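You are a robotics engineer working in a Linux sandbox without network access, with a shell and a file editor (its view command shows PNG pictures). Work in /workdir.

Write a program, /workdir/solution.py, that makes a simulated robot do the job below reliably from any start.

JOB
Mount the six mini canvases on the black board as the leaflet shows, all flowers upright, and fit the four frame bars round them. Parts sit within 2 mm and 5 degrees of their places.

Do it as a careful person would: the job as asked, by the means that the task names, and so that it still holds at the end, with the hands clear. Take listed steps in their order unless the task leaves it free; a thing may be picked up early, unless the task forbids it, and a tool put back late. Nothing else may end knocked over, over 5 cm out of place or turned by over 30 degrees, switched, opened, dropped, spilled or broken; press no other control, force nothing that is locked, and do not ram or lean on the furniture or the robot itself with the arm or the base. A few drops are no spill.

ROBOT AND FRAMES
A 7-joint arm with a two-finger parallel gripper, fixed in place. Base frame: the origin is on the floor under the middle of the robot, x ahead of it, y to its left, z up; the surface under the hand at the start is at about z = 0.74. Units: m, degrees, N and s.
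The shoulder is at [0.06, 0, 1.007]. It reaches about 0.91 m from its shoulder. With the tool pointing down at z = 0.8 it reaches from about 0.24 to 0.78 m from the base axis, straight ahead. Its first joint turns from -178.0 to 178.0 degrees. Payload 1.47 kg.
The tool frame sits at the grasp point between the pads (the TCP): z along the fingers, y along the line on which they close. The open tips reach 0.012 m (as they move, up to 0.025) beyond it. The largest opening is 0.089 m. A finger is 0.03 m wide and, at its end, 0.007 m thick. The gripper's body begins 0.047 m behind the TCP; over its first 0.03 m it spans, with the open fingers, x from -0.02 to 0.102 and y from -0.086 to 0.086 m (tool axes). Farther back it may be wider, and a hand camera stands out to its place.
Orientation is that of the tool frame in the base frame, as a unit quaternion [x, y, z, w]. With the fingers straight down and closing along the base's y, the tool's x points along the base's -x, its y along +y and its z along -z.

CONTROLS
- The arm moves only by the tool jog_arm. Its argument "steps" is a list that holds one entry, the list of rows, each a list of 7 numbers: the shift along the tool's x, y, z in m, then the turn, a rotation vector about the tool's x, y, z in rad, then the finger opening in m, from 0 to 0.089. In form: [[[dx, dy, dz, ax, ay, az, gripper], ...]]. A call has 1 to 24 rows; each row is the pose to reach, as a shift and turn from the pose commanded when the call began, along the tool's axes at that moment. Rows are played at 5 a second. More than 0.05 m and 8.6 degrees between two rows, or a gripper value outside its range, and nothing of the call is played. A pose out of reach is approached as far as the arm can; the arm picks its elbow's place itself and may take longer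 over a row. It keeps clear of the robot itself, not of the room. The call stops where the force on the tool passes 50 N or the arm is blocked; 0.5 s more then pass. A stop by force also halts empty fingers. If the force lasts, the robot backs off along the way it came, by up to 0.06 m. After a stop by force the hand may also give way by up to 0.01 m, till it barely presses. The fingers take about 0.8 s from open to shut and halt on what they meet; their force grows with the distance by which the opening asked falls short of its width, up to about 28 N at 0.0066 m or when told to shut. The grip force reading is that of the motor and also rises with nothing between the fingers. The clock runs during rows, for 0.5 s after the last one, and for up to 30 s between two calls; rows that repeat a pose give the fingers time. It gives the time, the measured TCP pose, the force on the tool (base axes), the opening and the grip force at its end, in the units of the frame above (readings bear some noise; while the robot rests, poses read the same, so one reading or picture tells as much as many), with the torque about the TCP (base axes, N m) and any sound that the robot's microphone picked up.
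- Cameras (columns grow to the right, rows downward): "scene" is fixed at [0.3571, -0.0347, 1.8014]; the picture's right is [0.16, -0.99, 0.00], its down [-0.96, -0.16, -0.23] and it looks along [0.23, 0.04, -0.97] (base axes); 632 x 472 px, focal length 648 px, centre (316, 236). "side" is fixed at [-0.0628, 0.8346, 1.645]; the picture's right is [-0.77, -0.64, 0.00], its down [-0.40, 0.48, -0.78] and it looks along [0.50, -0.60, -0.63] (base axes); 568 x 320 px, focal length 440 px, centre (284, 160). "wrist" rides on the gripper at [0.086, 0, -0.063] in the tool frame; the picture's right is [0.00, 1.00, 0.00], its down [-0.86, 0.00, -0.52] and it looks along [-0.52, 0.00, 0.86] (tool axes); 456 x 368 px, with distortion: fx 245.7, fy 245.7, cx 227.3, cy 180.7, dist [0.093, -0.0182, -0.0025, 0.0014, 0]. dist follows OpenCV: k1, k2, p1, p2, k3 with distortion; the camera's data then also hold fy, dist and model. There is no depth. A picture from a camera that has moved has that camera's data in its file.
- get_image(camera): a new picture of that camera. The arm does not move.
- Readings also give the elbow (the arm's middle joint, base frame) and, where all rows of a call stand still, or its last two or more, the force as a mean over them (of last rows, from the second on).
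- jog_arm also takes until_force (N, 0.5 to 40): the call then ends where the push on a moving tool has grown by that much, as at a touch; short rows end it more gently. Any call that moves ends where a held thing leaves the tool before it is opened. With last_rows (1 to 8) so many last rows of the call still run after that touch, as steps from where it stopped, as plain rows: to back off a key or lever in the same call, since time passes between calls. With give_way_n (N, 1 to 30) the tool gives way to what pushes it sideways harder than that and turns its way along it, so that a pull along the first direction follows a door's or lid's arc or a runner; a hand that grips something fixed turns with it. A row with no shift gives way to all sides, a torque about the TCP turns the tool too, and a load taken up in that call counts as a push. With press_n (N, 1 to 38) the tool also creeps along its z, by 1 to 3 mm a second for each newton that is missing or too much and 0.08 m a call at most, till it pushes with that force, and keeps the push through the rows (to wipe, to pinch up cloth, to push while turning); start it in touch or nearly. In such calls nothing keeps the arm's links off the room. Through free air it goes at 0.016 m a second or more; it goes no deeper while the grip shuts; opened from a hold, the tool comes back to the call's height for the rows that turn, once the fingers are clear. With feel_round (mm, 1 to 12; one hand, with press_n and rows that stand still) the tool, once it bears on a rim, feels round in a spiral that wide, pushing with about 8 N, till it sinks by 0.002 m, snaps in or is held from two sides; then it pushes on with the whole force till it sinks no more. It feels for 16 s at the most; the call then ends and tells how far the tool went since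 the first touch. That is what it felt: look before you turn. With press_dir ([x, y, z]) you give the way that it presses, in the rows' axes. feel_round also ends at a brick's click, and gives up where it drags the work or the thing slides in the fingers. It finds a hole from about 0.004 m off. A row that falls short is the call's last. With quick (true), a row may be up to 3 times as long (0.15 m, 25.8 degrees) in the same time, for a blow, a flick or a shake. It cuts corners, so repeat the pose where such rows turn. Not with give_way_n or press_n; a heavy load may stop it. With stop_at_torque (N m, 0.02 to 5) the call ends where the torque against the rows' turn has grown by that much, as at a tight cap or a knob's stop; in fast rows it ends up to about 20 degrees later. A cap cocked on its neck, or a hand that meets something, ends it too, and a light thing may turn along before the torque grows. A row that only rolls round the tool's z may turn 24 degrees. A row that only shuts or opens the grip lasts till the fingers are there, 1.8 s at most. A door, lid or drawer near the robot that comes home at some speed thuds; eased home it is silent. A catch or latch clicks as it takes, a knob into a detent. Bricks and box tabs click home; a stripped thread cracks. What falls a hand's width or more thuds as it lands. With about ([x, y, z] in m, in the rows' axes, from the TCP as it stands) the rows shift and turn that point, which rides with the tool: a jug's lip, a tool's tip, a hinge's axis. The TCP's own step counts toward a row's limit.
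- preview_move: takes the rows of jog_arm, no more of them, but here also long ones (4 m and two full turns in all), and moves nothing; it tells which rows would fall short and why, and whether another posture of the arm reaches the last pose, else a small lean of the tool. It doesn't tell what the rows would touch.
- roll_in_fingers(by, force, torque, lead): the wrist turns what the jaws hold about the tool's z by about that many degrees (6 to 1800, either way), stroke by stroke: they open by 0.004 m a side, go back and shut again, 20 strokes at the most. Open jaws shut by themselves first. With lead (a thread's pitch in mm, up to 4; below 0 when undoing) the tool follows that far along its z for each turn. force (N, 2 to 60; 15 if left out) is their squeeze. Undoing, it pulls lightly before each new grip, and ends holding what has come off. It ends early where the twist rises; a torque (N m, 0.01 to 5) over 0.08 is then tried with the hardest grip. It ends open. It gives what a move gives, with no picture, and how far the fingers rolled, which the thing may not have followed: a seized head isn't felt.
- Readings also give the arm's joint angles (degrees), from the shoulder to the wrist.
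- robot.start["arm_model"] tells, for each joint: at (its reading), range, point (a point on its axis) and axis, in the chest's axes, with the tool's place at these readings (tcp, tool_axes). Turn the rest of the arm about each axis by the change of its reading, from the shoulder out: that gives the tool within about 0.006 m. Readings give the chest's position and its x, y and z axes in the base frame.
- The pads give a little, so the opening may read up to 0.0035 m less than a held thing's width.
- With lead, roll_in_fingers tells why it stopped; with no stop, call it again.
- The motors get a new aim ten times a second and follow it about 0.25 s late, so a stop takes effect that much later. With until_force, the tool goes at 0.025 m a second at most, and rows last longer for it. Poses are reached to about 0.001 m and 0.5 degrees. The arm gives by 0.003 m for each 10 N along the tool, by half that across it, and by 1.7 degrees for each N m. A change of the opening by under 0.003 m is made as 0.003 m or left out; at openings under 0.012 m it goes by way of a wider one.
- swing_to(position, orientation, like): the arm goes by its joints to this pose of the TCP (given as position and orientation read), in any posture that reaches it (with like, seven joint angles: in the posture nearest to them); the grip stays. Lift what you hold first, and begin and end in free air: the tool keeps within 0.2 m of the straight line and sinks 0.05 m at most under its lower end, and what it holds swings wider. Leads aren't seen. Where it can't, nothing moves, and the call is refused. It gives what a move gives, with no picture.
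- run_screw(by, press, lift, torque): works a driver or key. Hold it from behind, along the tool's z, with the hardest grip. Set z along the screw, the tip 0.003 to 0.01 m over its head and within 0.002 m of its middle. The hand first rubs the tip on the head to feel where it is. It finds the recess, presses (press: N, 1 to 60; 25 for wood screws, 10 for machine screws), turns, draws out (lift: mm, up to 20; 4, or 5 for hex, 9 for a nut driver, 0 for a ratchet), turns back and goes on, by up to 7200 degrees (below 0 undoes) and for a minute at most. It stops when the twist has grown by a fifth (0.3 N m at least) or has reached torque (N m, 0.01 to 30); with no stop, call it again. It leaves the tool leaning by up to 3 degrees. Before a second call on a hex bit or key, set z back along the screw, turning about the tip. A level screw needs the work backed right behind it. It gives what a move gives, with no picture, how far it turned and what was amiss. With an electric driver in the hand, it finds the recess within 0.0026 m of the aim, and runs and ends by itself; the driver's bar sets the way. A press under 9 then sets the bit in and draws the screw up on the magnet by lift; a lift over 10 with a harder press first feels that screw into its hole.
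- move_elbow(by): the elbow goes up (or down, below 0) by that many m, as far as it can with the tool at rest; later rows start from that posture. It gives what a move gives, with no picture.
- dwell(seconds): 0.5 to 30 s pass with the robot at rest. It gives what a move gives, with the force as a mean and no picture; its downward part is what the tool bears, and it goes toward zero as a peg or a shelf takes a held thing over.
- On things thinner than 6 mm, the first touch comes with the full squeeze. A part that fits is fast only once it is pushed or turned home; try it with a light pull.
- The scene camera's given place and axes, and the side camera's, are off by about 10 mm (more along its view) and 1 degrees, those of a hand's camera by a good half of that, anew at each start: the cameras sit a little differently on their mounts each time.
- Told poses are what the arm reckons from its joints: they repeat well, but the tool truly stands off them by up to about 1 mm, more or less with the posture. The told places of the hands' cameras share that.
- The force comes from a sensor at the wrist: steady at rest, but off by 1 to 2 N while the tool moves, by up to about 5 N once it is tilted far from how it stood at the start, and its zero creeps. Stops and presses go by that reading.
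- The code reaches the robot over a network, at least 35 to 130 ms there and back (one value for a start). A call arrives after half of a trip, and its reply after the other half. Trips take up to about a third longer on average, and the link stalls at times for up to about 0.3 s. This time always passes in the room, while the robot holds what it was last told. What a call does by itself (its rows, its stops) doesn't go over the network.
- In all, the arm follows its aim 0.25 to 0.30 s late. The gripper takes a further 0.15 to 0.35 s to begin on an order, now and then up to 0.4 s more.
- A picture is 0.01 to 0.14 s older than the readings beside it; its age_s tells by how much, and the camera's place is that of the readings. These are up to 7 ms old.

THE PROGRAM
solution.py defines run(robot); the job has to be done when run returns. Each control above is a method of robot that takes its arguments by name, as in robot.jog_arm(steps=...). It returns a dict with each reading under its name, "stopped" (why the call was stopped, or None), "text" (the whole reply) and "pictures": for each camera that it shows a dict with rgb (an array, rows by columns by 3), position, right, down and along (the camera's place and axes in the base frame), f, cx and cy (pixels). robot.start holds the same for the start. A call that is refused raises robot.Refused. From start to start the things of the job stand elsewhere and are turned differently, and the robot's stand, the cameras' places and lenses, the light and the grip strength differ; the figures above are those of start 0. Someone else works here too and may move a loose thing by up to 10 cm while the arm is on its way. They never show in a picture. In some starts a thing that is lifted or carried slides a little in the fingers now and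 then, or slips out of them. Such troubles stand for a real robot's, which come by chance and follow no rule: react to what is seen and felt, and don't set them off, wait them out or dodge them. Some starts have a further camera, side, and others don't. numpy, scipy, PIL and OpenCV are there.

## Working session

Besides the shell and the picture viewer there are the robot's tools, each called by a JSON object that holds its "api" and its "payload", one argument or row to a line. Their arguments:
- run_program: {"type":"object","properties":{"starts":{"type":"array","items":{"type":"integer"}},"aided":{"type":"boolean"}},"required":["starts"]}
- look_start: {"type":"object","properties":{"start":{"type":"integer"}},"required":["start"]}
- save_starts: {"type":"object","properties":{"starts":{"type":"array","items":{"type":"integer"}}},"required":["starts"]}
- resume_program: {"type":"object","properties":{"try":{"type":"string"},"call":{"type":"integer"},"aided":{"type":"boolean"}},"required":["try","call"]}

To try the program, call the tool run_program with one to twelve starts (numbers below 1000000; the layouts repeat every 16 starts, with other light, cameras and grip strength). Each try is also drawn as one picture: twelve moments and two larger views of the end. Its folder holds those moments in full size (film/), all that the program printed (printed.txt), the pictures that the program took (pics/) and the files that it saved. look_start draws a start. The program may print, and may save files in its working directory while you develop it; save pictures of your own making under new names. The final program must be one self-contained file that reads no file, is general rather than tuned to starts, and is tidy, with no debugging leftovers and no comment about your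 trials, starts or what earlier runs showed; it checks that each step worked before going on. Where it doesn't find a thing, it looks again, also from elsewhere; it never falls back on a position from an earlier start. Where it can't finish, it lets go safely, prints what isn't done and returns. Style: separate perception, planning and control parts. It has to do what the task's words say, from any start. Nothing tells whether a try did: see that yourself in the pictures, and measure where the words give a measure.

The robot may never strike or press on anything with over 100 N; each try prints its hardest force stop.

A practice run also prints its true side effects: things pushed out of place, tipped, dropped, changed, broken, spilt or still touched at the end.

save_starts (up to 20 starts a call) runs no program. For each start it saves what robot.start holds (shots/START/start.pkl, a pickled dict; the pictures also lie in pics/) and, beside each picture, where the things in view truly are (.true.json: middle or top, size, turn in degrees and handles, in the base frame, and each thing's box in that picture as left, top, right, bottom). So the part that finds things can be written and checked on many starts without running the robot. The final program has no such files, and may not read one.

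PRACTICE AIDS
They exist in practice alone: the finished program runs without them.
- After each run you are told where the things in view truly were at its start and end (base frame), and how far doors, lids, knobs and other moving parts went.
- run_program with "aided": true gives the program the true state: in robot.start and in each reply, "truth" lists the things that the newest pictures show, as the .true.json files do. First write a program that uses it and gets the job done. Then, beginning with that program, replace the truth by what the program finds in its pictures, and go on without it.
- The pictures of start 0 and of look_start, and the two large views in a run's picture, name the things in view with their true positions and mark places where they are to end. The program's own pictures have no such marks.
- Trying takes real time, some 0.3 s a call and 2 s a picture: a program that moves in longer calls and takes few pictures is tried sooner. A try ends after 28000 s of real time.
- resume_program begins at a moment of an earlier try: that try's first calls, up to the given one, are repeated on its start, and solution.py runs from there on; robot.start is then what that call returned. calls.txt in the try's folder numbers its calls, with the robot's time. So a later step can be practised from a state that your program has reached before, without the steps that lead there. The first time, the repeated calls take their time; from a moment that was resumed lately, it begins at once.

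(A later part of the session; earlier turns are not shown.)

```bash
cd /workdir; sed -n 140,620p solution.py
```

```text
        runs = []
        for a, b, _, _ in self.edges:
            count = int(np.linalg.norm(self.corners[b] - self.corners[a]) / pitch) + 2
            runs.append(np.linspace(self.corners[a], self.corners[b], count))
        return np.vstack(runs)


def distance_outside(points, planes):
    """For each point, a lower bound of its distance from the nearest solid; below 0 inside one."""
    if not len(planes):
        return np.ones(len(points))
    heights = points @ planes[..., :3].reshape(-1, 3).T - planes[..., 3].ravel()
    return heights.reshape(len(points), *planes.shape[:2]).max(2).min(1)


def shadowed(points, planes, margin):
    """Which points a solid, grown by the margin, hides from an eye at the origin."""
    slope = np.einsum('nk,sfk->nsf', points, planes[..., :3])
    slope[slope == 0] = 1e-12
    crossing = (planes[..., 3] + margin) / slope
    enter = np.where(slope < 0, crossing, -np.inf).max(2)
    leave = np.where(slope > 0, crossing, np.inf).min(2)
    return ((enter < leave) & (enter < 1) & (leave > 0)).any(1)


class Shape:
    """Solids, with their edges cut into short pieces that can be looked for in a picture."""

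    PIECE = 0.008
    SAMPLES = 5
    LISTS = ('points', 'faces', 'spans', 'weights', 'paints', 'planes', 'wire')

    def __init__(self, **lists):
        self.__dict__.update(lists)

    @classmethod
    def of(cls, prism, paint, rim=1.0, crease=1.0, trim=0.0015):
        """Rim and crease weigh an edge when it is part of the outline, and when it lies inside it."""
        points, faces, spans = [], [], []
        for a, b, *pair in prism.edges:
            start, end = prism.corners[a], prism.corners[b]
            length = np.linalg.norm(end - start)
            direction = (end - start) / length
            cut = min(trim, 0.3 * length)
            count = max(1, round((length - 2 * cut) / cls.PIECE))
            steps = np.linspace(cut, length - cut, count * cls.SAMPLES).reshape(count, cls.SAMPLES, 1)
            points.append(start + steps * direction)
            faces += [prism.planes[pair]] * count
            on_face = [np.abs(prism.corners @ face[:3] - face[3]) < 1e-6 for face in prism.planes[pair]]
            across = np.linalg.norm(np.cross(prism.corners - start, direction), axis=1)
            spans += [[across[chosen].max() for chosen in on_face]] * count
        return cls(points=np.vstack(points), faces=np.array(faces), spans=np.array(spans),
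                   weights=np.tile([rim, crease], (len(faces), 1)), paints=np.tile(paint, (len(faces), 1)),
                   planes=prism.planes[None], wire=prism.outline_points(0.008))

    @classmethod
    def join(cls, shapes):
        return cls(**{name: np.concatenate([getattr(shape, name) for shape in shapes]) for name in cls.LISTS})

    def placed(self, matrix, weight=1.0):
        return Shape(points=carry(matrix, self.points), faces=carry_planes(matrix, self.faces), spans=self.spans,
                     weights=self.weights * weight, paints=self.paints,
                     planes=carry_planes(matrix, self.planes), wire=carry(matrix, self.wire))


# ======================================================================================
# The kit and the hand
# ======================================================================================

# A paint is a hue, its tolerance, and the saturations at which a colour fails and passes as it.
# They hold once a picture is balanced so that the table top has TABLE_COLOUR.
TABLE_COLOUR = np.array([0.70, 0.62, 0.48])
PAINTS = {
    'blue': (227, 22, 0.22, 0.40), 'teal': (182, 18, 0.12, 0.30), 'green': (119, 35, 0.15, 0.35),
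    'pink': (332, 22, 0.12, 0.30), 'orange': (22, 9, 0.45, 0.68), 'yellow': (45, 7, 0.38, 0.60),
    'bar': (29, 8, 0.34, 0.45), 'dowel': (36, 15, 0.15, 0.28), 'slab': (0, 1e4, 0.26, 0.16),
    'mat': (202, 35, 0.05, 0.11), 'table': (38, 10, 0.12, 0.20),
}

TABLE_GUESS = 0.74
MAT = 0.006
SLAB = (0.237, 0.211, 0.014)
BLOCK = (0.028, 0.048, 0.0128)
DOWEL = (0.0057, 0.0083)
CANVAS = (0.0495, 0.0695, 0.0134)
CANVAS_SEAT = 0.0038
BAR_WIDTH, BAR_HEIGHT = 0.0156, 0.030
BAR_LENGTH = {'long': 0.236, 'short': 0.210}
HOLE_OFFSET = {'long': 0.080, 'short': 0.060}

# The leaflet's order, and the places on the board (origin: the middle of its top; y: up the picture).
# A canvas has its origin in its middle and y towards the blossom; a bar has y towards its outer face.
CANVAS_ROWS = (('blue', 'teal', 'green'), ('pink', 'orange', 'yellow'))
COLOURS = CANVAS_ROWS[0] + CANVAS_ROWS[1]
KINDS = COLOURS + ('long', 'short')
CELLS = {colour: (0.066 * (column - 1), 0.043 * (1 - 2 * row))
         for row, colours in enumerate(CANVAS_ROWS) for column, colour in enumerate(colours)}
SEATS = {colour: [shift(x, y, CANVAS_SEAT + CANVAS[2] / 2)] for colour, (x, y) in CELLS.items()}
SEATS['long'] = [turn('z', side) @ shift(0, 0.098, BAR_HEIGHT / 2) for side in (0, 180)]
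SEATS['short'] = [turn('z', side) @ shift(0, 0.111, BAR_HEIGHT / 2) for side in (90, -90)]
DOWELS = [carry(seat, (end * HOLE_OFFSET[kind], 0, 0))[:2]
          for kind in BAR_LENGTH for seat in SEATS[kind] for end in (-1, 1)]


def bar_prism(length):
    outer, inner, side = length / 2, length / 2 - BAR_WIDTH, BAR_WIDTH / 2
    return Prism([(-inner, -side), (inner, -side), (outer, side), (-outer, side)], -BAR_HEIGHT / 2, BAR_HEIGHT / 2)


SHAPES = {colour: Shape.of(Prism(rectangle(*CANVAS[:2]), -CANVAS[2] / 2, CANVAS[2] / 2), PAINTS[colour], crease=0.6)
          for colour in COLOURS}
SHAPES.update({kind: Shape.of(bar_prism(length), PAINTS['bar']) for kind, length in BAR_LENGTH.items()})
SLAB_SHAPE = Shape.of(Prism(rectangle(*SLAB[:2]), -SLAB[2], 0), PAINTS['slab'], crease=0.0)
BLOCK_SHAPES = [Shape.of(Prism(rectangle(*BLOCK[:2], x, y), 0, BLOCK[2]), PAINTS['dowel'], crease=0.0, trim=0.003)
                for x, y in CELLS.values()]
DOWEL_SHAPES = [Shape.of(Prism(octagon(DOWEL[0], x, y), 0, DOWEL[1]), PAINTS['dowel'], rim=2.0, crease=0.0)
                for x, y in DOWELS]
BARE_BOARD = Shape.join([SLAB_SHAPE] + BLOCK_SHAPES + DOWEL_SHAPES)

LEAFLET = (0.50, 0.193, 0.265)
LEAFLET_LEAN = 26.0
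ACROSS_X = pose(np.array([[0, 0, 1], [1, 0, 0], [0, 1, 0]]))
WIDE_OPEN = 0.089
PAD_WIDTH = 0.030


def leaflet_prism(foot):
    """The leaflet, from the middle of its front foot edge (x along that edge, y towards its back)."""
    width, depth, height = LEAFLET
    side = [(0, 0), (depth, 0), (depth, height), (height * np.tan(np.radians(LEAFLET_LEAN)), height)]
    return Prism(side, -width / 2, width / 2, foot @ ACROSS_X)


def tip_reach(opening):
    """How far the finger tips stand beyond the TCP."""
    return np.interp(opening, [0.0, 0.03, 0.04, 0.05, 0.06, 0.075, 0.089],
                     [0.025, 0.025, 0.024, 0.0228, 0.021, 0.017, 0.012])


def heel_drop(pitch):
    """How much lower than its middle a finger tip's corner stands when the hand is pitched."""
    return PAD_WIDTH / 2 * abs(np.sin(np.radians(pitch)))


def finger_prisms(opening):
    """Tip, finger and linkage of either side, in the tool frame."""
    inner, tip = opening / 2, tip_reach(opening)
    knee = 0.064 + 0.25 * opening
    sides = [(rectangle(0.007, 0.008, inner + 0.0035, tip - 0.004), 0.015),
             (rectangle(0.0132, 0.037, inner + 0.0066, tip - 0.0263), 0.015),
             ([(0.01, -0.08), (knee, -0.08), (knee, -0.045), (inner + 0.013, tip - 0.04), (inner, tip - 0.04)], 0.017)]
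    return [Prism(side, -half, half, turn('z', angle) @ ACROSS_X) for side, half in sides for angle in (0, 180)]


HAND_BODY = [Prism(rectangle(0.076, 0.104), -0.20, -0.047), Prism(rectangle(0.05, 0.07, -0.035), -0.125, -0.075),
             Prism(rectangle(0.08, 0.036, 0.068), -0.11, -0.045), Prism(octagon(0.14, 0, 0), -0.32, -0.16)]


@functools.lru_cache
def hand_solids(millimetres):
    """Points on the hand and its faces in the tool frame, at an opening."""
    fingers = finger_prisms(millimetres / 1000)
    points = [prism.outline_points(0.006) for prism in fingers] + [prism.outline_points(0.02) for prism in HAND_BODY]
    return np.vstack(points), np.array([prism.planes for prism in fingers + HAND_BODY])


def is_bar(kind):
    return kind in BAR_LENGTH


def part_name(kind):
    return f'{kind} frame bar' if is_bar(kind) else f'{kind} canvas'


class Part:
    """A canvas or a bar: its pose, how well pictures bear that out, and its seat on the board once it is fitted."""

    def __init__(self, kind, place, support=1.0):
        self.kind, self.pose, self.support = kind, place, support
        self.shape = SHAPES[kind]
        self.seat = None

    @property
    def planes(self):
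        return carry_planes(self.pose, self.shape.planes)

    @property
    def wire(self):
        return carry(self.pose, self.shape.wire)

    @property
    def is_upright(self):
        return lean(self.pose) < 45

    def rest(self):
        """The quarter turn that brings the part's uppermost face to z, and its size in those axes."""
        turns = [turn('x', angle) for angle in (0, 90, 180, -90)]
        turns += [turn('z', 90) @ turn('x', angle) for angle in (90, -90)]
        best = min(turns, key=lambda option: lean(self.pose @ option))
        return best, np.abs(np.ptp(self.shape.wire, axis=0) @ best[:3, :3])

    def crest(self):
        """The point of the part's edges that is highest while still near its middle."""
        wire = self.wire
        return wire[np.argmax(wire[:, 2] - 0.3 * np.linalg.norm(wire[:, :2] - self.pose[:2, 3], axis=1))]

    def raised(self, height):
        """A shift away from the face on which the part rests."""
        return shift(*(self.pose @ self.rest()[0])[:3, 2] * height)

    def distance(self, other):
        return self.distance_from((other.planes, other.wire))

    def distance_from(self, things):
        solids, wire = things
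        return min(distance_outside(self.wire, solids).min(), distance_outside(wire, self.planes).min())

    def overlaps(self, other):
        return distance_outside(carry(self.pose, self.shape.wire * [0.9, 0.5, 0.5]), other.planes).min() < -0.001


# ======================================================================================
# Perception: pictures and edge fitting
# ======================================================================================

NO_SOLIDS = np.zeros((0, Prism.MOST_FACES, 4))
Pieces = collections.namedtuple('Pieces', 'points pixels normals weights paints is_rim')
Fit = collections.namedtuple('Fit', 'pose score support')


def to_hsv(rgb):
    return cv2.cvtColor(np.ascontiguousarray(np.maximum(rgb, 0), np.float32), cv2.COLOR_RGB2HSV)


def likeness(hsv, paint):
    """How well colours pass as a paint, from 0 to 1."""
    hue, tolerance, fails, passes = np.moveaxis(np.asarray(paint, np.float32), -1, 0)
    return np.exp(-(wrap(hsv[..., 0] - hue) / tolerance) ** 4) * ramp(hsv[..., 1], fails, passes)


def contrast_features(rgb):
    """Channels in which changes of colour count more than changes of shade."""
    red, green, blue = np.moveaxis(np.log(np.maximum(rgb, 0) + 0.07), -1, 0)
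    return np.stack([red - green, 0.7 * (blue - green), 0.2 * (red + green + blue)], -1)


def sample(image, pixels):
    grid = pixels.reshape(len(pixels), -1, 2).astype(np.float32)
    values = cv2.remap(image, grid[..., 0], grid[..., 1], cv2.INTER_LINEAR, borderMode=cv2.BORDER_REPLICATE)
    return values.reshape(pixels.shape[:-1] + image.shape[2:])


class Camera:
    """The wrist camera: its lens, its colour balance and its place on the tool."""

    def __init__(self, shot, tool):
        self.focal = np.array([shot['f'], shot.get('fy', shot['f'])])
        self.centre = np.array([shot['cx'], shot['cy']])
        self.distortion = np.array(shot.get('dist', np.zeros(5)), float)
        self.size = np.array(shot['rgb'].shape[1::-1])
        axes = Rotation.from_matrix(np.column_stack([shot['right'], shot['down'], shot['along']])).as_matrix()
        self.mount = invert(tool) @ pose(axes, shot['position'])
        self.mount_doubt = 0.010
        rgb = shot['rgb'].astype(np.float32) / 255
        hue, saturation, value = np.moveaxis(to_hsv(rgb), -1, 0)
        table = (hue > 15) & (hue < 70) & (saturation > 0.12) & (saturation < 0.5) & (value > 0.3)
        self.balance = TABLE_COLOUR / np.median(rgb[table], 0) if table.mean() > 0.05 else np.ones(3)

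    def project(self, points):
        depth = np.maximum(points[..., 2], 1e-3)
        x, y = np.clip(points[..., 0] / depth, -1.4, 1.4), np.clip(points[..., 1] / depth, -1.4, 1.4)
        k1, k2, p1, p2, k3 = self.distortion
        r2 = x * x + y * y
        radial = 1 + r2 * (k1 + r2 * (k2 + r2 * k3))
        return np.stack([x * radial + 2 * p1 * x * y + p2 * (r2 + 2 * x * x),
                         y * radial + p1 * (r2 + 2 * y * y) + 2 * p2 * x * y], -1) * self.focal + self.centre

    def covers(self, pixels, border):
        return ((pixels >= border) & (pixels <= self.size - 1 - border)).all(-1)


class Picture:
    """A wrist picture, with the tool's pose and opening at the time."""

    def __init__(self, shot, camera, tool, opening):
        self.camera, self.tool, self.opening = camera, tool, opening
        self.rgb = (shot['rgb'] * camera.balance / 255).astype(np.float32)
        self.hsv = to_hsv(cv2.GaussianBlur(self.rgb, (0, 0), 0.7))
        self.fingers = np.array([prism.planes for prism in finger_prisms(opening)])
        smooth = cv2.GaussianBlur(contrast_features(self.rgb), (0, 0), 0.9)
        dy, dx = np.gradient(smooth, axis=(0, 1))
        self.gradients = np.stack([(dx * dx).sum(2), (dx * dy).sum(2), (dy * dy).sum(2)], -1)

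    @property
    def eye(self):
        return self.tool @ self.camera.mount

    def pixels(self, points):
        return self.camera.project(carry(invert(self.eye), points))

    def sees(self, points, solids=NO_SOLIDS, border=3):
        """Which points are in the picture and behind neither a finger nor one of the solids."""
        to_eye = invert(self.eye)
        local = carry(to_eye, points)
        seen = self.camera.covers(self.camera.project(local), border) & (local[:, 2] > 0.02)
        fingers = carry_planes(invert(self.camera.mount), self.fingers)
        seen[seen] = ~shadowed(local[seen], fingers, self.camera.mount_doubt)
        if len(solids):
            seen[seen] = ~shadowed(local[seen], carry_planes(to_eye, solids), 0.001)
        return seen

    def pieces(self, shape, place, solids, border=4):
        """The pieces of a shape's edges that this picture should show."""
        to_eye = invert(self.eye) @ place
        eye = invert(to_eye)[:3, 3]
        above = shape.faces[..., :3] @ eye - shape.faces[..., 3]
        facing = (above > 0).sum(1)
        weights = np.where(facing == 2, shape.weights[:, 1], shape.weights[:, 0]) * (facing > 0)
        middles = shape.points.mean(1)
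        face_pixels = above * shape.spans * self.camera.focal[0] / ((middles - eye) ** 2).sum(1)[:, None]
        weights = weights * np.where(((face_pixels > 0.6) & (face_pixels < 2.5)).any(1), 0.3, 1.0)
        keep = np.nonzero(weights > 0)[0]
        for end in (0, -1):
            keep = keep[self.sees(carry(place, shape.points[keep, end]), solids, border)]
        if len(shape.planes) > 1:
            keep = keep[~shadowed(carry(to_eye, middles[keep]), carry_planes(to_eye, shape.planes), -0.0003)]
        pixels = self.camera.project(carry(to_eye, shape.points[keep]))
        run = pixels[:, -1] - pixels[:, 0]
        length = np.linalg.norm(run, axis=1) + 1e-9
        normals = run[:, ::-1] * [1, -1] / length[:, None]
        inward = self.camera.project(carry(to_eye, middles[keep] - 1e-4 * shape.faces[keep, :, :3].sum(1)))
        outward = ((inward - self.camera.project(carry(to_eye, middles[keep]))) * normals).sum(1) < 0
        return Pieces(middles[keep], pixels, np.where(outward[:, None], normals, -normals),
                      weights[keep] * np.minimum(length / 6, 1), shape.paints[keep], facing[keep] == 1)

    def edge_offsets(self, pieces, reach):
        """How many pixels along its normal each piece's edge lies, and how clear that edge is."""
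        step, side = 0.5, 5
        offsets = np.arange(-round(reach / step) - side, round(reach / step) + side + 1) * step
        rows = np.arange(len(pieces.points))
        lines = pieces.pixels[:, :, None] + pieces.normals[:, None, None] * offsets[:, None]
        profile = sample(self.rgb, lines).mean(1)
        slope = np.linalg.norm(gaussian_filter1d(contrast_features(profile), 1.7, 1, 1, mode='nearest'), axis=2) / step
        like = gaussian_filter1d(likeness(to_hsv(profile), pieces.paints[:, None]), 1.5, 1, mode='nearest')
        inside, outside = np.roll(like, 4, 1), np.roll(like, -4, 1)
        rim = np.where(pieces.is_rim[:, None], 1 - 0.5 * outside, 0.4 + 0.4 * outside)
        clarity = slope * (0.3 + 0.7 * inside) * rim
        peaks = (slope >= np.roll(slope, 1, 1)) & (slope >= np.roll(slope, -1, 1)) & (np.abs(offsets) <= reach)
        best = np.argmax(np.sqrt(clarity) * peaks * np.exp(-0.5 * (offsets / reach) ** 2), 1)
        found = peaks[rows, best]
        best = np.clip(best, side, len(offsets) - 1 - side)
        jump = profile[rows, best + 4] - profile[rows, best - 4]
        rise = gaussian_filter1d((profile * jump[:, None]).sum(2), 1.3, 1, 1, mode='nearest')
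        top = best + np.argmax(rise[rows[:, None], best[:, None] + np.arange(-2, 3)], 1) - 2
        before, at, after = (rise[rows, top + k] for k in (-1, 0, 1))
        fine = np.clip((before - after) / np.minimum(2 * (before - 2 * at + after), -1e-12), -0.5, 0.5)
        return offsets[top] + fine * step, clarity[rows, best] * found

    def edge_evidence(self, pieces, places):
        """For many poses at once: how much of an edge there is under the pieces."""
        to_eye = invert(self.eye) @ places
        local = np.einsum('pij,nj->pni', to_eye[:, :3, :3], pieces.points) + to_eye[:, None, :3, 3]
        xx, xy, yy = np.moveaxis(sample(self.gradients, self.camera.project(local)), -1, 0)
        nx, ny = pieces.normals.T
        across = np.maximum(xx * nx * nx + 2 * xy * nx * ny + yy * ny * ny, 0)
        edge = np.maximum(np.sqrt(across) - 1.5 * np.sqrt(np.maximum(xx + yy - across, 0)), 0)
        return (edge / (edge + 0.04) - 0.3) @ pieces.weights


def match_edges(picture, shape, place, solids, reach):
    """Pairs a shape's pieces with edges; gives the pieces, the lines they belong on, and the trust in each."""
    pieces = picture.pieces(shape, place, solids)
    if not len(pieces.points):
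        return pieces, np.zeros(0), np.zeros(0)
    offsets, clarity = picture.edge_offsets(pieces, reach)
    lines = (pieces.pixels.mean(1) * pieces.normals).sum(1) + offsets
    return pieces, lines, ramp(clarity, 0.010, 0.035)


def edge_errors(camera, to_eye, match):
    pieces, lines, _ = match
    return (camera.project(carry(to_eye, pieces.points)) * pieces.normals).sum(1) - lines


def robust_solve(errors, weights, guess, sigma, scale):
    """Minimises weighted pixel errors, discounting those beyond the scale, with a prior about zero."""
    for _ in range(3):
        now = errors(guess)
        slopes = np.array([errors(guess + 1e-6 * unit) - now for unit in np.eye(len(guess))]).T / 1e-6
        trust = weights / (1 + (now / scale) ** 2) / (1.5 * scale) ** 2
        normal = slopes.T @ (slopes * trust[:, None]) + np.diag(sigma ** -2.0)
        guess = guess - np.linalg.solve(normal, slopes.T @ (trust * now) + guess / sigma ** 2)
    return guess


def rate(shape, place, pictures, solids=NO_SOLIDS):
    """Scores a pose by the edges that bear it out against those that are missing."""
    borne, total = 0.0, 1e-9
    for picture in pictures:
        match = match_edges(picture, shape, place, solids, 2.0)
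        errors = edge_errors(picture.camera, invert(picture.eye) @ place, match)
        borne += (match[0].weights * match[2] * ramp(np.abs(errors), 1.8, 0.7)).sum()
        total += match[0].weights.sum()
    return Fit(place, 2 * borne - total, borne / total if total > 4 else 0.0)


def fit(shape, start, pictures, sigma, solids=NO_SOLIDS, reaches=(5, 3, 2, 1.5), prior=None):
    """Moves a shape from its start until its edges lie on those in the pictures."""
    prior = start if prior is None else prior
    step = untwist(invert(prior) @ start)
    views = [invert(picture.eye) @ prior for picture in pictures]
    for reach in reaches if pictures else ():
        matches = [match_edges(picture, shape, prior @ twist(step), solids, reach) for picture in pictures]
        weights = np.concatenate([match[0].weights * match[2] for match in matches])

        def errors(guess):
            moved = twist(guess)
            return np.concatenate([edge_errors(picture.camera, view @ moved, match)
                                   for picture, view, match in zip(pictures, views, matches)])

        step = robust_solve(errors, weights, step, sigma, reach / 3)
    return rate(shape, prior @ twist(step), pictures, solids)


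def sweep(shape, start, steps, pictures, solids=NO_SOLIDS, only=None):
    """Tries many small moves of a shape; gives the poses and their evidence, the best first."""
    moves = np.tile(np.eye(4), (len(steps), 1, 1))
    moves[:, :3, :3], moves[:, :3, 3] = Rotation.from_rotvec(steps[:, 3:]).as_matrix(), steps[:, :3]
    places = start @ moves
    evidence = np.zeros(len(places))
    for picture in pictures:
        pieces = picture.pieces(shape, start, solids)
        if only is not None:
            pieces = Pieces(*(values[only(pieces.points)] for values in pieces))
        if len(pieces.points):
            evidence += picture.edge_evidence(pieces, places)
    order = np.argsort(-evidence)
    return places[order], evidence[order]


def steps_of(x=(0,), y=(0,), z=(0,), roll=(0,), pitch=(0,), yaw=(0,)):
    """Every combination of these shifts in millimetres and turns in degrees."""
    return np.array(list(itertools.product(x, y, z, roll, pitch, yaw)), float) * spread(1, 1, 1, 1, 1, 1)


def distinct(places, count, distance=0.003, angle=3.0):
    """The first few poses that differ from each other."""
    chosen = []
    for place in places[:200]:
        if not any(is_near(place, other, distance, angle) for other in chosen):
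            chosen.append(place)
            if len(chosen) == count:
                break
    return chosen


def track(shape, start, pictures, sigma, solids, steps):
    """Fits a shape from where it was, and from the best of the steps round that place if it may have moved."""
    fits = [fit(shape, start, pictures, sigma, solids)]
    if fits[0].support < 0.9:
        starts = distinct(sweep(shape, start, steps, pictures, solids)[0], 3)
        fits += [fit(shape, place, pictures, sigma, solids) for place in starts]
    return best_of(fits)


def best_of(fits):
    return max(fits, key=lambda found: found.score, default=Fit(None, -np.inf, 0.0))


def calibrate(pictures, sightings):
    """Finds the camera's true mount from pictures of the board; gives the board's pose.

    A sighting is the board's pose in one picture's camera frame.
    """
    camera = pictures[0].camera
    told = camera.mount
    board = level(pictures[-1].eye @ sightings[-1])
    sigma = np.r_[spread(8, 8, 8, 1, 1, 1), spread(30, 30, 15, 0.2, 0.2, 5),
                  np.tile(spread(0.2, 0.2, 0.2, 0.06, 0.06, 0.06), len(pictures))]

    def views(guess):
```

```bash
cd /workdir; sed -n 620,1080p solution.py
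```

```text
    def views(guess):
        mount, place = told @ twist(guess[:6]), board @ twist(guess[6:12])
        return [invert(picture.tool @ twist(slack) @ mount) @ place
                for picture, slack in zip(pictures, guess[12:].reshape(-1, 6))]

    guess = np.zeros(len(sigma))
    matches = [match_edges(picture, BARE_BOARD, picture.eye @ sighting, NO_SOLIDS, 1.5)
               for picture, sighting in zip(pictures, sightings)]
    weights = np.concatenate([match[0].weights * match[2] for match in matches])

    def errors(values):
        return np.concatenate([edge_errors(camera, view, match) for view, match in zip(views(values), matches)])

    for scale in (10.0, 2.0, 0.5):
        guess = robust_solve(errors, weights, guess, sigma, scale)
    slack = np.abs(guess[12:].reshape(-1, 6)[:, :3]).max()
    misfit = np.average(np.minimum(np.abs(errors(guess)), 2), weights=weights + 1e-9)
    return told @ twist(guess[:6]), board @ twist(guess[6:12]), slack < 0.0012 and misfit < 0.6


# ======================================================================================
# Perception: finding things
# ======================================================================================

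RESTING = spread(20, 20, 8, 8, 8, 20)
ON_TABLE = spread(20, 20, 0.7, 0.15, 0.15, 10)
FREE = spread(30, 30, 16, 2, 2, 10)
BETWEEN_PADS = spread(4, 1, 2, 0.3, 3, 1)
ON_BLOCK = spread(2, 2, 3, 6, 6, 2)
ON_DOWELS = spread(0.7, 1, 3, 0.3, 2, 1)
SURE = 0.86


class Plan:
    """A picture redrawn as seen from straight above, true for things at one height."""

    def __init__(self, picture, height, cell, radius=0.42):
        eye = picture.eye
        drop = eye[2, 3] - height
        self.cell = cell
        middle = eye[:2, 3] + eye[:2, 2] * drop / max(-eye[2, 2], 0.3)
        steps = np.arange(-1, 1, cell / min(radius, 1.2 * drop)) * min(radius, 1.2 * drop)
        self.points = np.stack(np.broadcast_arrays(middle[0] + steps, middle[1] + steps[:, None], height), -1)
        self.hsv = to_hsv(sample(picture.rgb, picture.pixels(self.points)))
        coarse = self.points[::3, ::3]
        seen = picture.sees(coarse.reshape(-1, 3)).reshape(coarse.shape[:2])
        self.seen = np.kron(seen, np.ones((3, 3), np.float32))[:len(steps), :len(steps)]

    def stamp(self, half_size, yaw, draw):
        """A filter kernel: draw(x, y) gives its values in the frame of a thing turned by yaw."""
        steps = np.arange(-round(half_size / self.cell), round(half_size / self.cell) + 1) * self.cell
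        x, y = np.meshgrid(steps, steps)
        c, s = np.cos(np.radians(yaw)), np.sin(np.radians(yaw))
        return draw(c * x + s * y, c * y - s * x).astype(np.float32)

    def search(self, evidence, half_size, yaws, draw, count, least, spacing):
        """The best places for a pattern, as (score, pose); what isn't in sight counts as nothing."""
        evidence = (evidence * self.seen).astype(np.float32)
        scores = []
        for yaw in yaws:
            kernel = self.stamp(half_size, yaw, draw)
            kernel = np.where(kernel > 0, kernel / kernel[kernel > 0].sum(), kernel / -kernel[kernel < 0].sum())
            scores.append(cv2.filter2D(evidence, -1, kernel, borderType=cv2.BORDER_CONSTANT))
        turned, best = np.argmax(scores, 0), np.max(scores, 0)
        found = []
        while len(found) < count and best.max() > least:
            cell = np.unravel_index(np.argmax(best), best.shape)
            place = shift(*self.points[cell]) @ turn('z', yaws[turned[cell]])
            found.append((best[cell], place))
            best[(np.abs(carry(invert(place), self.points)[..., :2]) < spacing).all(-1)] = -1
        return found


def within(x, y, length, width):
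    return (np.abs(x) < length / 2) & (np.abs(y) < width / 2)


def at_height(place, eye, height):
    """A pose slid along the line of sight to another height."""
    ray = place[:3, 3] - eye[:3, 3]
    return shift(*ray * (height - place[2, 3]) / ray[2]) @ place


def paint_share(pictures, points, paint, solids=NO_SOLIDS, least_seen=0.4):
    """How well the points show a paint in the picture that shows it best."""
    shares = [0.0]
    for picture in pictures:
        seen = picture.sees(points, solids)
        if seen.mean() > least_seen:
            shares.append(likeness(sample(picture.hsv, picture.pixels(points[seen])[None]), paint).mean())
    return max(shares)


def board_pattern(x, y):
    bright = np.any([within(x - cx, y - cy, 0.022, 0.042) for cx, cy in CELLS.values()], 0)
    covered = np.any([within(x - cx, y - cy, 0.052, 0.072) for cx, cy in CELLS.values()], 0)
    around = within(x, y, SLAB[0] + 0.03, SLAB[1] + 0.03) & ~within(x, y, SLAB[0] + 0.008, SLAB[1] + 0.008)
    return 1.0 * (within(x, y, 0.206, 0.180) & ~covered) - bright - 0.6 * around


def find_board(pictures, shape, table, sigma, solids=NO_SOLIDS, like=0.0):
    """The board's pose; of its two like ways round, the one with a heading nearest to `like`."""
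    steps = steps_of(range(-8, 9, 2), range(-8, 9, 2), yaw=range(-4, 5))
    levels = int(2 * sigma[2] / 0.01)
    heights = table + SLAB[2] + 0.01 * np.arange(-levels, levels + 1)
    fits = []
    for picture in pictures:
        plan = Plan(picture, table + SLAB[2] + 0.006, 0.003)
        bright = np.percentile(plan.hsv[..., 2][plan.seen > 0], 85)
        dark = ramp(plan.hsv[..., 2] / bright, 0.65, 0.42) * ramp(plan.hsv[..., 1], 0.45, 0.25)
        for _, place in plan.search(dark, 0.18, np.arange(0, 180, 4), board_pattern, 2, 0.2, (0.04, 0.04)):
            if abs(wrap(heading(place) - like)) > 90:
                place = place @ turn('z', 180)
            sweeps = [sweep(shape, at_height(place, picture.eye, top), steps, [picture], solids) for top in heights]
            places, _ = max(sweeps, key=lambda out: out[1][0])
            fits.append(fit(shape, places[0], [picture], sigma, solids, reaches=(8, 5, 3, 2, 1.5)))
    return best_of(found for found in fits if found.support > 0.55)


def sight_board(pictures, table):
    """Finds the board with the uncalibrated camera, and by its height sets the camera right along its view."""
    board, camera = find_board(pictures, BARE_BOARD, table, FREE).pose, pictures[0].camera
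    if board is not None:
        camera.mount = camera.mount @ shift(z=(table + SLAB[2] - board[2, 3]) / pictures[0].eye[2, 2])
    return board


def canvas_pattern(x, y):
    face = within(x, y, 0.046, 0.066) & ~within(x, y, 0.020, 0.034)
    return 1.0 * face - (within(x, y, 0.076, 0.096) & ~within(x, y, 0.060, 0.080))


def blob_pattern(x, y):
    radius = np.hypot(x, y)
    return np.where(radius < 0.05, np.exp(-0.5 * (radius / 0.02) ** 2), -1.0 * (np.abs(radius - 0.07) < 0.008))


def crest_marks(picture, colour, place, solids):
    """For the +y and the -y half of a canvas's +z face: how white a crest stands out, and how painted its spot is.

    The crest is compared with the paint beyond and beside it, so that glare cancels out. None if out of sight.
    """
    def patch(x, y, width):
        return lattice(x + np.linspace(-0.5, 0.5, 8) * width, y + np.linspace(-0.002, 0.002, 4), [CANVAS[2] / 2])

    patches = np.array([patch(0, 0.016, 0.014), patch(0, 0.026, 0.014), patch(-0.0195, 0.015, 0.003),
                        patch(0.0195, 0.015, 0.003)])
    points = carry(place, np.concatenate([patches, patches * [1, -1, 1]]))
    sight = carry(invert(place), picture.eye[:3, 3])
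    if sight[2] < 0.25 * np.linalg.norm(sight) or picture.sees(points.reshape(-1, 3), solids).mean() <= 0.85:
        return None
    pixels = picture.pixels(points)
    white = np.median(sample(picture.rgb, pixels).min(2), 1).reshape(2, 4)
    return white[:, 0] - white[:, 1:].mean(1), likeness(sample(picture.hsv, pixels[::4]), PAINTS[colour]).mean(1)


def canvas_way_round(canvas, pictures, solids):
    """A canvas's pose with y towards its blossom and z out of its picture; its back is painted all over."""
    for place in sorted((canvas.pose, canvas.pose @ turn('y', 180)), key=lean):
        marks = list(filter(None, (crest_marks(picture, canvas.kind, place, solids) for picture in pictures)))
        if any(painted.min() - crest.max() > 0.25 for crest, painted in marks):
            return place @ turn('y', 180)
        if marks:
            return place @ turn('z', 180 * (sum(crest[0] - crest[1] for crest, _ in marks) < -0.12))
    return canvas.pose


def canvas_starts(colour, pictures, table, tilts):
    """Rough poses for a canvas that lies at one of these gentle tilts."""
    guesses = []
    for picture in pictures:
        plan = Plan(picture, table + MAT + CANVAS[2] - 0.003, 0.002)
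        guesses += [(score, place, picture.eye) for score, place in plan.search(
            likeness(plan.hsv, PAINTS[colour]), 0.062, np.arange(0, 180, 10), canvas_pattern, 2, 0.2, (0.02, 0.02))]
    return [at_height(place, eye, table + top) @ tilt @ shift(z=-CANVAS[2] / 2)
            for _, place, eye in sorted(guesses, key=lambda guess: -guess[0])[:3]
            for top in (0.017, 0.029, 0.041) for tilt in tilts]


def steep_canvas_starts(colour, pictures, table):
    """Rough poses for a canvas that leans steeply or stands on an edge."""
    guesses = []
    for picture in pictures:
        plan = Plan(picture, table + 0.03, 0.002)
        guesses += [(score, place, picture.eye) for score, place in plan.search(
            likeness(plan.hsv, PAINTS[colour]), 0.08, [0], blob_pattern, 1, 0.15, (0.02, 0.02))]
    turns = [turn('z', yaw) @ turn(axis, angle)
             for yaw in range(0, 180, 15) for axis in 'xy' for angle in (-70, -50, 50, 70, 90)]
    return [at_height(place, eye, table + base + np.abs(turned[2, :3]) @ CANVAS / 2) @ turned
            for _, place, eye in sorted(guesses, key=lambda guess: -guess[0])[:2]
            for base in (0.003, 0.014) for turned in turns]


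def find_canvas(colour, pictures, table, solids, hints=()):
    """The canvas of one colour, lying flat, leaning on something or standing on an edge; or None."""
    shape, paint = SHAPES[colour], PAINTS[colour]
    face = lattice(np.linspace(-0.022, 0.022, 8), np.linspace(-0.032, 0.032, 10), [CANVAS[2] / 2])
    steps = steps_of(np.arange(-6, 7, 1.5), np.arange(-6, 7, 1.5), (-4, 0, 4), yaw=np.arange(-7.5, 8, 2.5))

    def best_fit(starts, least=0.5):
        fits = [fit(shape, start, pictures, RESTING, solids) for start in starts]
        return best_of(found for found in fits if found.support > least and found.pose[2, 3] > table + 0.003
                       and paint_share(pictures, carry(found.pose, face), paint, solids) > 0.25)

    def swept(starts, steps):
        sweeps = sorted((sweep(shape, start, steps, pictures, solids) for start in starts), key=lambda out: -out[1][0])
        return distinct([places[0] for places, _ in sweeps], 10)

    best = best_fit(hints)
    for tilts in ([np.eye(4)], [turn(axis, angle) for axis in 'xy' for angle in (-33, -22, -11, 11, 22, 33)]):
        if best.support < SURE:
            best = best_of([best, best_fit(swept(canvas_starts(colour, pictures, table, tilts), steps))])
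    if best.support < 0.75:
        steps = steps_of(*[np.arange(-6, 7, 2)] * 3)
        best = best_of([best, best_fit(swept(steep_canvas_starts(colour, pictures, table), steps), 0.7)])
    return None if best.pose is None else Part(colour, best.pose, best.support)


def bar_pattern(x, y):
    return 1.0 * within(x, y, 0.19, 0.012) - (within(x, y, 0.29, 0.05) & ~within(x, y, 0.25, 0.028))


def identify_bar(start, pictures, solids):
    """Fits each kind of bar, mitred either way, along the line of a pose; gives pairs of kind and fit."""
    options = []
    for kind, flip in itertools.product(BAR_LENGTH, (0, 180)):
        places, evidence = sweep(SHAPES[kind], start @ turn('z', flip), steps_of(np.arange(-45, 46, 1.0)),
                                 pictures, solids, lambda points: np.abs(points[:, 0]) > 0.085)
        options.append((evidence[0], kind, places[0]))
    return [(kind, fit(SHAPES[kind], place, pictures, RESTING, solids, (4, 2, 1.5)))
            for _, kind, place in sorted(options, key=lambda option: -option[0])[:3]]


def bar_fits(line, picture, pictures, table, solids):
    """Fits bars to a streak of wood seen in one picture: standing or lying first, then leaning."""
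    fits = []
    steps = steps_of(y=np.arange(-10, 11, 1.25), z=(-4, 0, 4), pitch=range(-12, 13, 4), yaw=np.arange(-3, 3.1, 0.6))
    for rolls in ((0, 90), (22, 45, 68, -22, -45, -68)):
        swept = {}
        for roll, top in itertools.product(rolls, (0.021, 0.033, 0.045, 0.057)):
            rolled = turn('x', roll)
            half = np.abs(rolled[2, 1:3]) @ (BAR_WIDTH, BAR_HEIGHT) / 2
            if top > 2 * half - 0.002:
                start = at_height(line, picture.eye, table + top) @ shift(z=-half) @ rolled
                places, evidence = sweep(SHAPES['short'], start, (steps.reshape(-1, 3) @ rolled[:3, :3]).reshape(-1, 6),
                                         pictures, solids, lambda points: np.abs(points[:, 0]) < 0.075)
                swept[evidence[0]] = places[0]
        for start in distinct([swept[evidence] for evidence in sorted(swept, reverse=True)], 3):
            start = fit(SHAPES['short'], start, pictures, spread(0.1, 10, 10, 8, 8, 8), solids, (3, 2)).pose
            fits += identify_bar(start, pictures, solids)
            if max(found.support for _, found in fits) >= SURE:
                return fits
        if len(pictures) > 4:
            break
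    return fits


def is_plausible_bar(kind, found, pictures, table, solids):
    lowest = carry(found.pose, SHAPES[kind].wire)[:, 2].min()
    upper = found.pose[:3, 3] + np.outer(np.linspace(-0.08, 0.08, 30), found.pose[:3, 0]) + [0, 0, 0.008]
    return (found.support > 0.5 and table - 0.004 < lowest < table + 0.05
            and paint_share(pictures, upper, PAINTS['bar'], solids) > 0.5)


def find_bars(pictures, table, solids, known):
    """Fits bars to the streaks of wood in the pictures, apart from those at the known poses."""
    fits, lines, settled = [], [], list(known)
    for picture in pictures:
        plan = Plan(picture, table + MAT + BAR_HEIGHT - 0.004, 0.0025)
        wood = likeness(plan.hsv, PAINTS['bar'])
        if (wood * plan.seen).sum() > 100:
            bright = np.percentile(plan.hsv[..., 2][wood * plan.seen > 0.5], 85)
            wood = wood * ramp(plan.hsv[..., 2] / bright, 0.25, 0.8)
            lines += [(score, place, picture) for score, place in
                      plan.search(wood, 0.148, np.arange(0, 180, 3), bar_pattern, 6, 0.3, (0.12, 0.014))]
    for _, line, picture in sorted(lines, key=lambda entry: -entry[0]):
        tips = carry(line, [(-0.05, 0, 0), (0.05, 0, 0)])
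        if any((np.abs(carry(invert(place), tips)) < (0.13, 0.014, 0.03)).all() for place in settled):
            continue
        new = bar_fits(line, picture, pictures, table, solids)
        settled += [found.pose for _, found in new if found.support > 0.8]
        fits += new
    return fits


def hole_darkness(bar, pictures, solids):
    """For the bar's -z and +z face: how dark it is at the dowel holes, or None if it wasn't seen."""
    ring = np.array([(0, 0, 0), (-0.009, 0, 0), (0.009, 0, 0)])
    signs = []
    for face in (-1, 1):
        darkness = []
        for picture, end in itertools.product(pictures, (-1, 1)):
            points = carry(bar.pose, ring + (end * HOLE_OFFSET[bar.kind], 0, face * BAR_HEIGHT / 2))
            sight = picture.eye[:3, 3] - points[0]
            width = face * sight @ bar.pose[:3, 2] * 0.007 * picture.camera.focal[0] / (sight @ sight)
            if width > 3.6 and picture.sees(points, solids).all():
                value = sample(picture.hsv, picture.pixels(points)[None])[0, :, 2]
                darkness.append(1 - value[0] / value[1:].min())
        signs.append(np.mean(darkness) if darkness else None)
    return signs


def right_way_round(part, pictures, solids):
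    """Of the two poses in which a part has the same outline, the one that fits its blossom or its holes."""
    if not is_bar(part.kind):
        return canvas_way_round(part, pictures, solids)
    under, over = (0.0 if dark is None else dark - 0.06 for dark in hole_darkness(part, pictures, solids))
    return part.pose @ turn('y', 180 * (over > under))


def find_seated(part, place, pictures, solids):
    """Fits a part at its seat: right down in it, or hung up on one side."""
    sigma, tilts = (ON_DOWELS, {'y': 3}) if is_bar(part.kind) else (ON_BLOCK, {'x': 6, 'y': 9})
    starts = [place] + [place @ shift(z=0.003) @ turn(axis, side * tilts[axis]) for axis in tilts for side in (-1, 1)]
    return best_of(fit(part.shape, start, pictures, sigma, solids, (3, 2, 1.5), place) for start in starts)


def find_held(part, picture):
    """Fits a part in the fingers, where it may have slid or swung between the pads."""
    in_tool = invert(picture.tool) @ part.pose
    pads = picture.tool @ shift(z=tip_reach(picture.opening) - 0.005)
    shape = part.shape.placed(invert(pads) @ picture.tool @ in_tool)
    steps = steps_of(np.arange(-16, 17, 2), z=np.arange(-4, 13, 2), pitch=np.arange(-21, 22, 3))
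    found = track(shape, pads, [picture], BETWEEN_PADS, NO_SOLIDS, steps)
    return found._replace(pose=found.pose @ invert(pads) @ part.pose)


def mat_edge_pattern(x, y):
    return 1.0 * within(x - 0.05, y, 0.094, 0.08) - within(x + 0.03, y, 0.054, 0.08)


def find_mat_edges(pictures, table):
    """Clear stretches along the edges of the mats, as poses on top of them with x pointing inwards."""
    edges = []
    for picture in pictures:
        plan = Plan(picture, table + MAT, 0.004)
        mat = likeness(plan.hsv, PAINTS['mat']) * ramp(plan.hsv[..., 1], 0.45, 0.35)
        bare = likeness(plan.hsv, PAINTS['table'])
        edges += [place for _, place in
                  plan.search(mat - bare, 0.11, np.arange(0, 360, 6), mat_edge_pattern, 16, 1.6, (0.03, 0.025))]
    return edges


def find_leaflet(pictures, table):
    """The middle of the leaflet's front foot edge (x along it, y towards its back), or None.

    That edge is the longest straight line with bare table before it and white paper behind.
    """
    foot = [np.zeros((0, 2))]
    for picture in pictures:
        plan = Plan(picture, table + 0.002, 0.003)
        seen = plan.seen > 0
        bright = np.percentile(plan.hsv[..., 2][seen], 60)
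        paper = seen & (plan.hsv[..., 1] < 0.16) & (plan.hsv[..., 2] > 0.75 * bright)
        paper &= likeness(plan.hsv, PAINTS['mat']) < 0.5
        bare = seen & (likeness(plan.hsv, PAINTS['table']) > 0.5) & ~paper
        foot.append(plan.points[paper & np.roll(bare, 3, 1) & np.roll(bare, 6, 1) & ~np.roll(paper, 2, 1)][:, :2])
    foot = np.vstack(foot)
    best = (0.26, None)
    for yaw in np.arange(-130.0, -50.0, 0.5):
        local = foot @ turn('z', yaw)[:2, :2]
        cells = np.unique(np.round(local / 0.008), axis=0) * 0.008
        for front, count in zip(*np.unique(cells[:, 1], return_counts=True)):
            if count * 0.008 > best[0]:
                middle = np.median(cells[cells[:, 1] == front, 0])
                best = (count * 0.008, turn('z', yaw) @ shift(middle, front, table))
    return best[1]


# ======================================================================================
# Perception: keeping track of the scene
# ======================================================================================

def is_shown(part, pictures):
    """Whether nearly all of a part lies within the pictures."""
    return np.any([picture.sees(part.wire) for picture in pictures], 0).mean() > 0.9


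def is_home(part, place):
    """Whether a measured part is as near to its place as pictures can tell; one that is hung up stands higher."""
    offset = invert(place) @ part.pose
    rise = (carry(offset, part.shape.wire * 0.75) - part.shape.wire * 0.75)[:, 2].max()
    return rise < 0.0038 and np.linalg.norm(offset[:2, 3]) < 0.003 and apart(place, part.pose)[1] < 4.5


class Scene:
    """What the pictures have shown so far."""

    def __init__(self):
        self.table = TABLE_GUESS
        self.board = None
        self.leaflet = None
        self.parts = []

    def loose(self, kind=None):
        return [part for part in self.parts if part.seat is None and kind in (None, part.kind)]

    def fitted(self, kind=None):
        return [part for part in self.parts if part.seat is not None and kind in (None, part.kind)]

    def bars(self):
        return [part for part in self.parts if is_bar(part.kind)]

    def free_seats(self, kind):
        return [seat for seat in SEATS[kind] if all(part.seat is not seat for part in self.fitted(kind))]

    def things(self, without=None):
        """The faces of the board and the parts, and points along their edges."""
        shapes = [part.shape.placed(part.pose) for part in self.parts if part is not without]
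        shapes += [] if self.board is None else [BARE_BOARD.placed(self.board)]
        return (np.concatenate([NO_SOLIDS] + [shape.planes for shape in shapes]),
                np.vstack([np.zeros((0, 3))] + [shape.wire for shape in shapes]))

    def loose_solids(self):
        return np.concatenate([NO_SOLIDS] + [part.planes for part in self.loose()])

    def board_shape(self):
        """The board with what is fitted to it, less the parts' lower edges, which lie in shadow."""
        shapes = [part.shape.placed(invert(self.board) @ part.pose, 0.6) for part in self.fitted()]
        for shape in shapes:
            shape.weights[shape.points[:, :, 2].max(1) < 0.006] = 0.0
        return Shape.join([BARE_BOARD] + shapes)

    def move_board(self, place):
        for part in self.fitted():
            part.pose = place @ invert(self.board) @ part.pose
        self.board = place

    def track_board(self, pictures):
        """Follows the board over a few millimetres; says whether it is still there."""
        start = shift(z=self.table + SLAB[2] - self.board[2, 3]) @ level(self.board)
        found = track(self.board_shape(), start, pictures, ON_TABLE, self.loose_solids(),
                      steps_of(range(-10, 11, 2), range(-10, 11, 2), yaw=range(-4, 5)))
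        if found.support > 0.65:
            self.move_board(found.pose)
        return found.support > 0.65

    def locate_board(self, pictures):
        """Looks for the board anywhere in the pictures; says whether it was found."""
        if not self.track_board(pictures):
            found = find_board(pictures, self.board_shape(), self.table, ON_TABLE, self.loose_solids(),
                               heading(self.board))
            if found.pose is None:
                return False
            self.move_board(found.pose)
        return True

    def update(self, pictures, focus=None):
        """Brings the loose parts up to date: drops those that are gone and looks for those that are missing."""
        for part in self.loose():
            if is_shown(part, pictures) or part is focus:
                part.pose, _, part.support = fit(part.shape, part.pose, pictures, RESTING, self.things(part)[0])
                if part.support < 0.7 or part is focus:
                    self.parts.remove(part)
        for colour in COLOURS:
            if not any(part.kind == colour for part in self.parts):
                hints = [focus.pose] if focus and focus.kind == colour else []
                canvas = find_canvas(colour, pictures, self.table, self.things()[0], hints)
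                self.parts += [canvas] if canvas else []
        solids = self.things()[0]
        fits = identify_bar(focus.pose, pictures, solids) if focus and is_bar(focus.kind) else []
```

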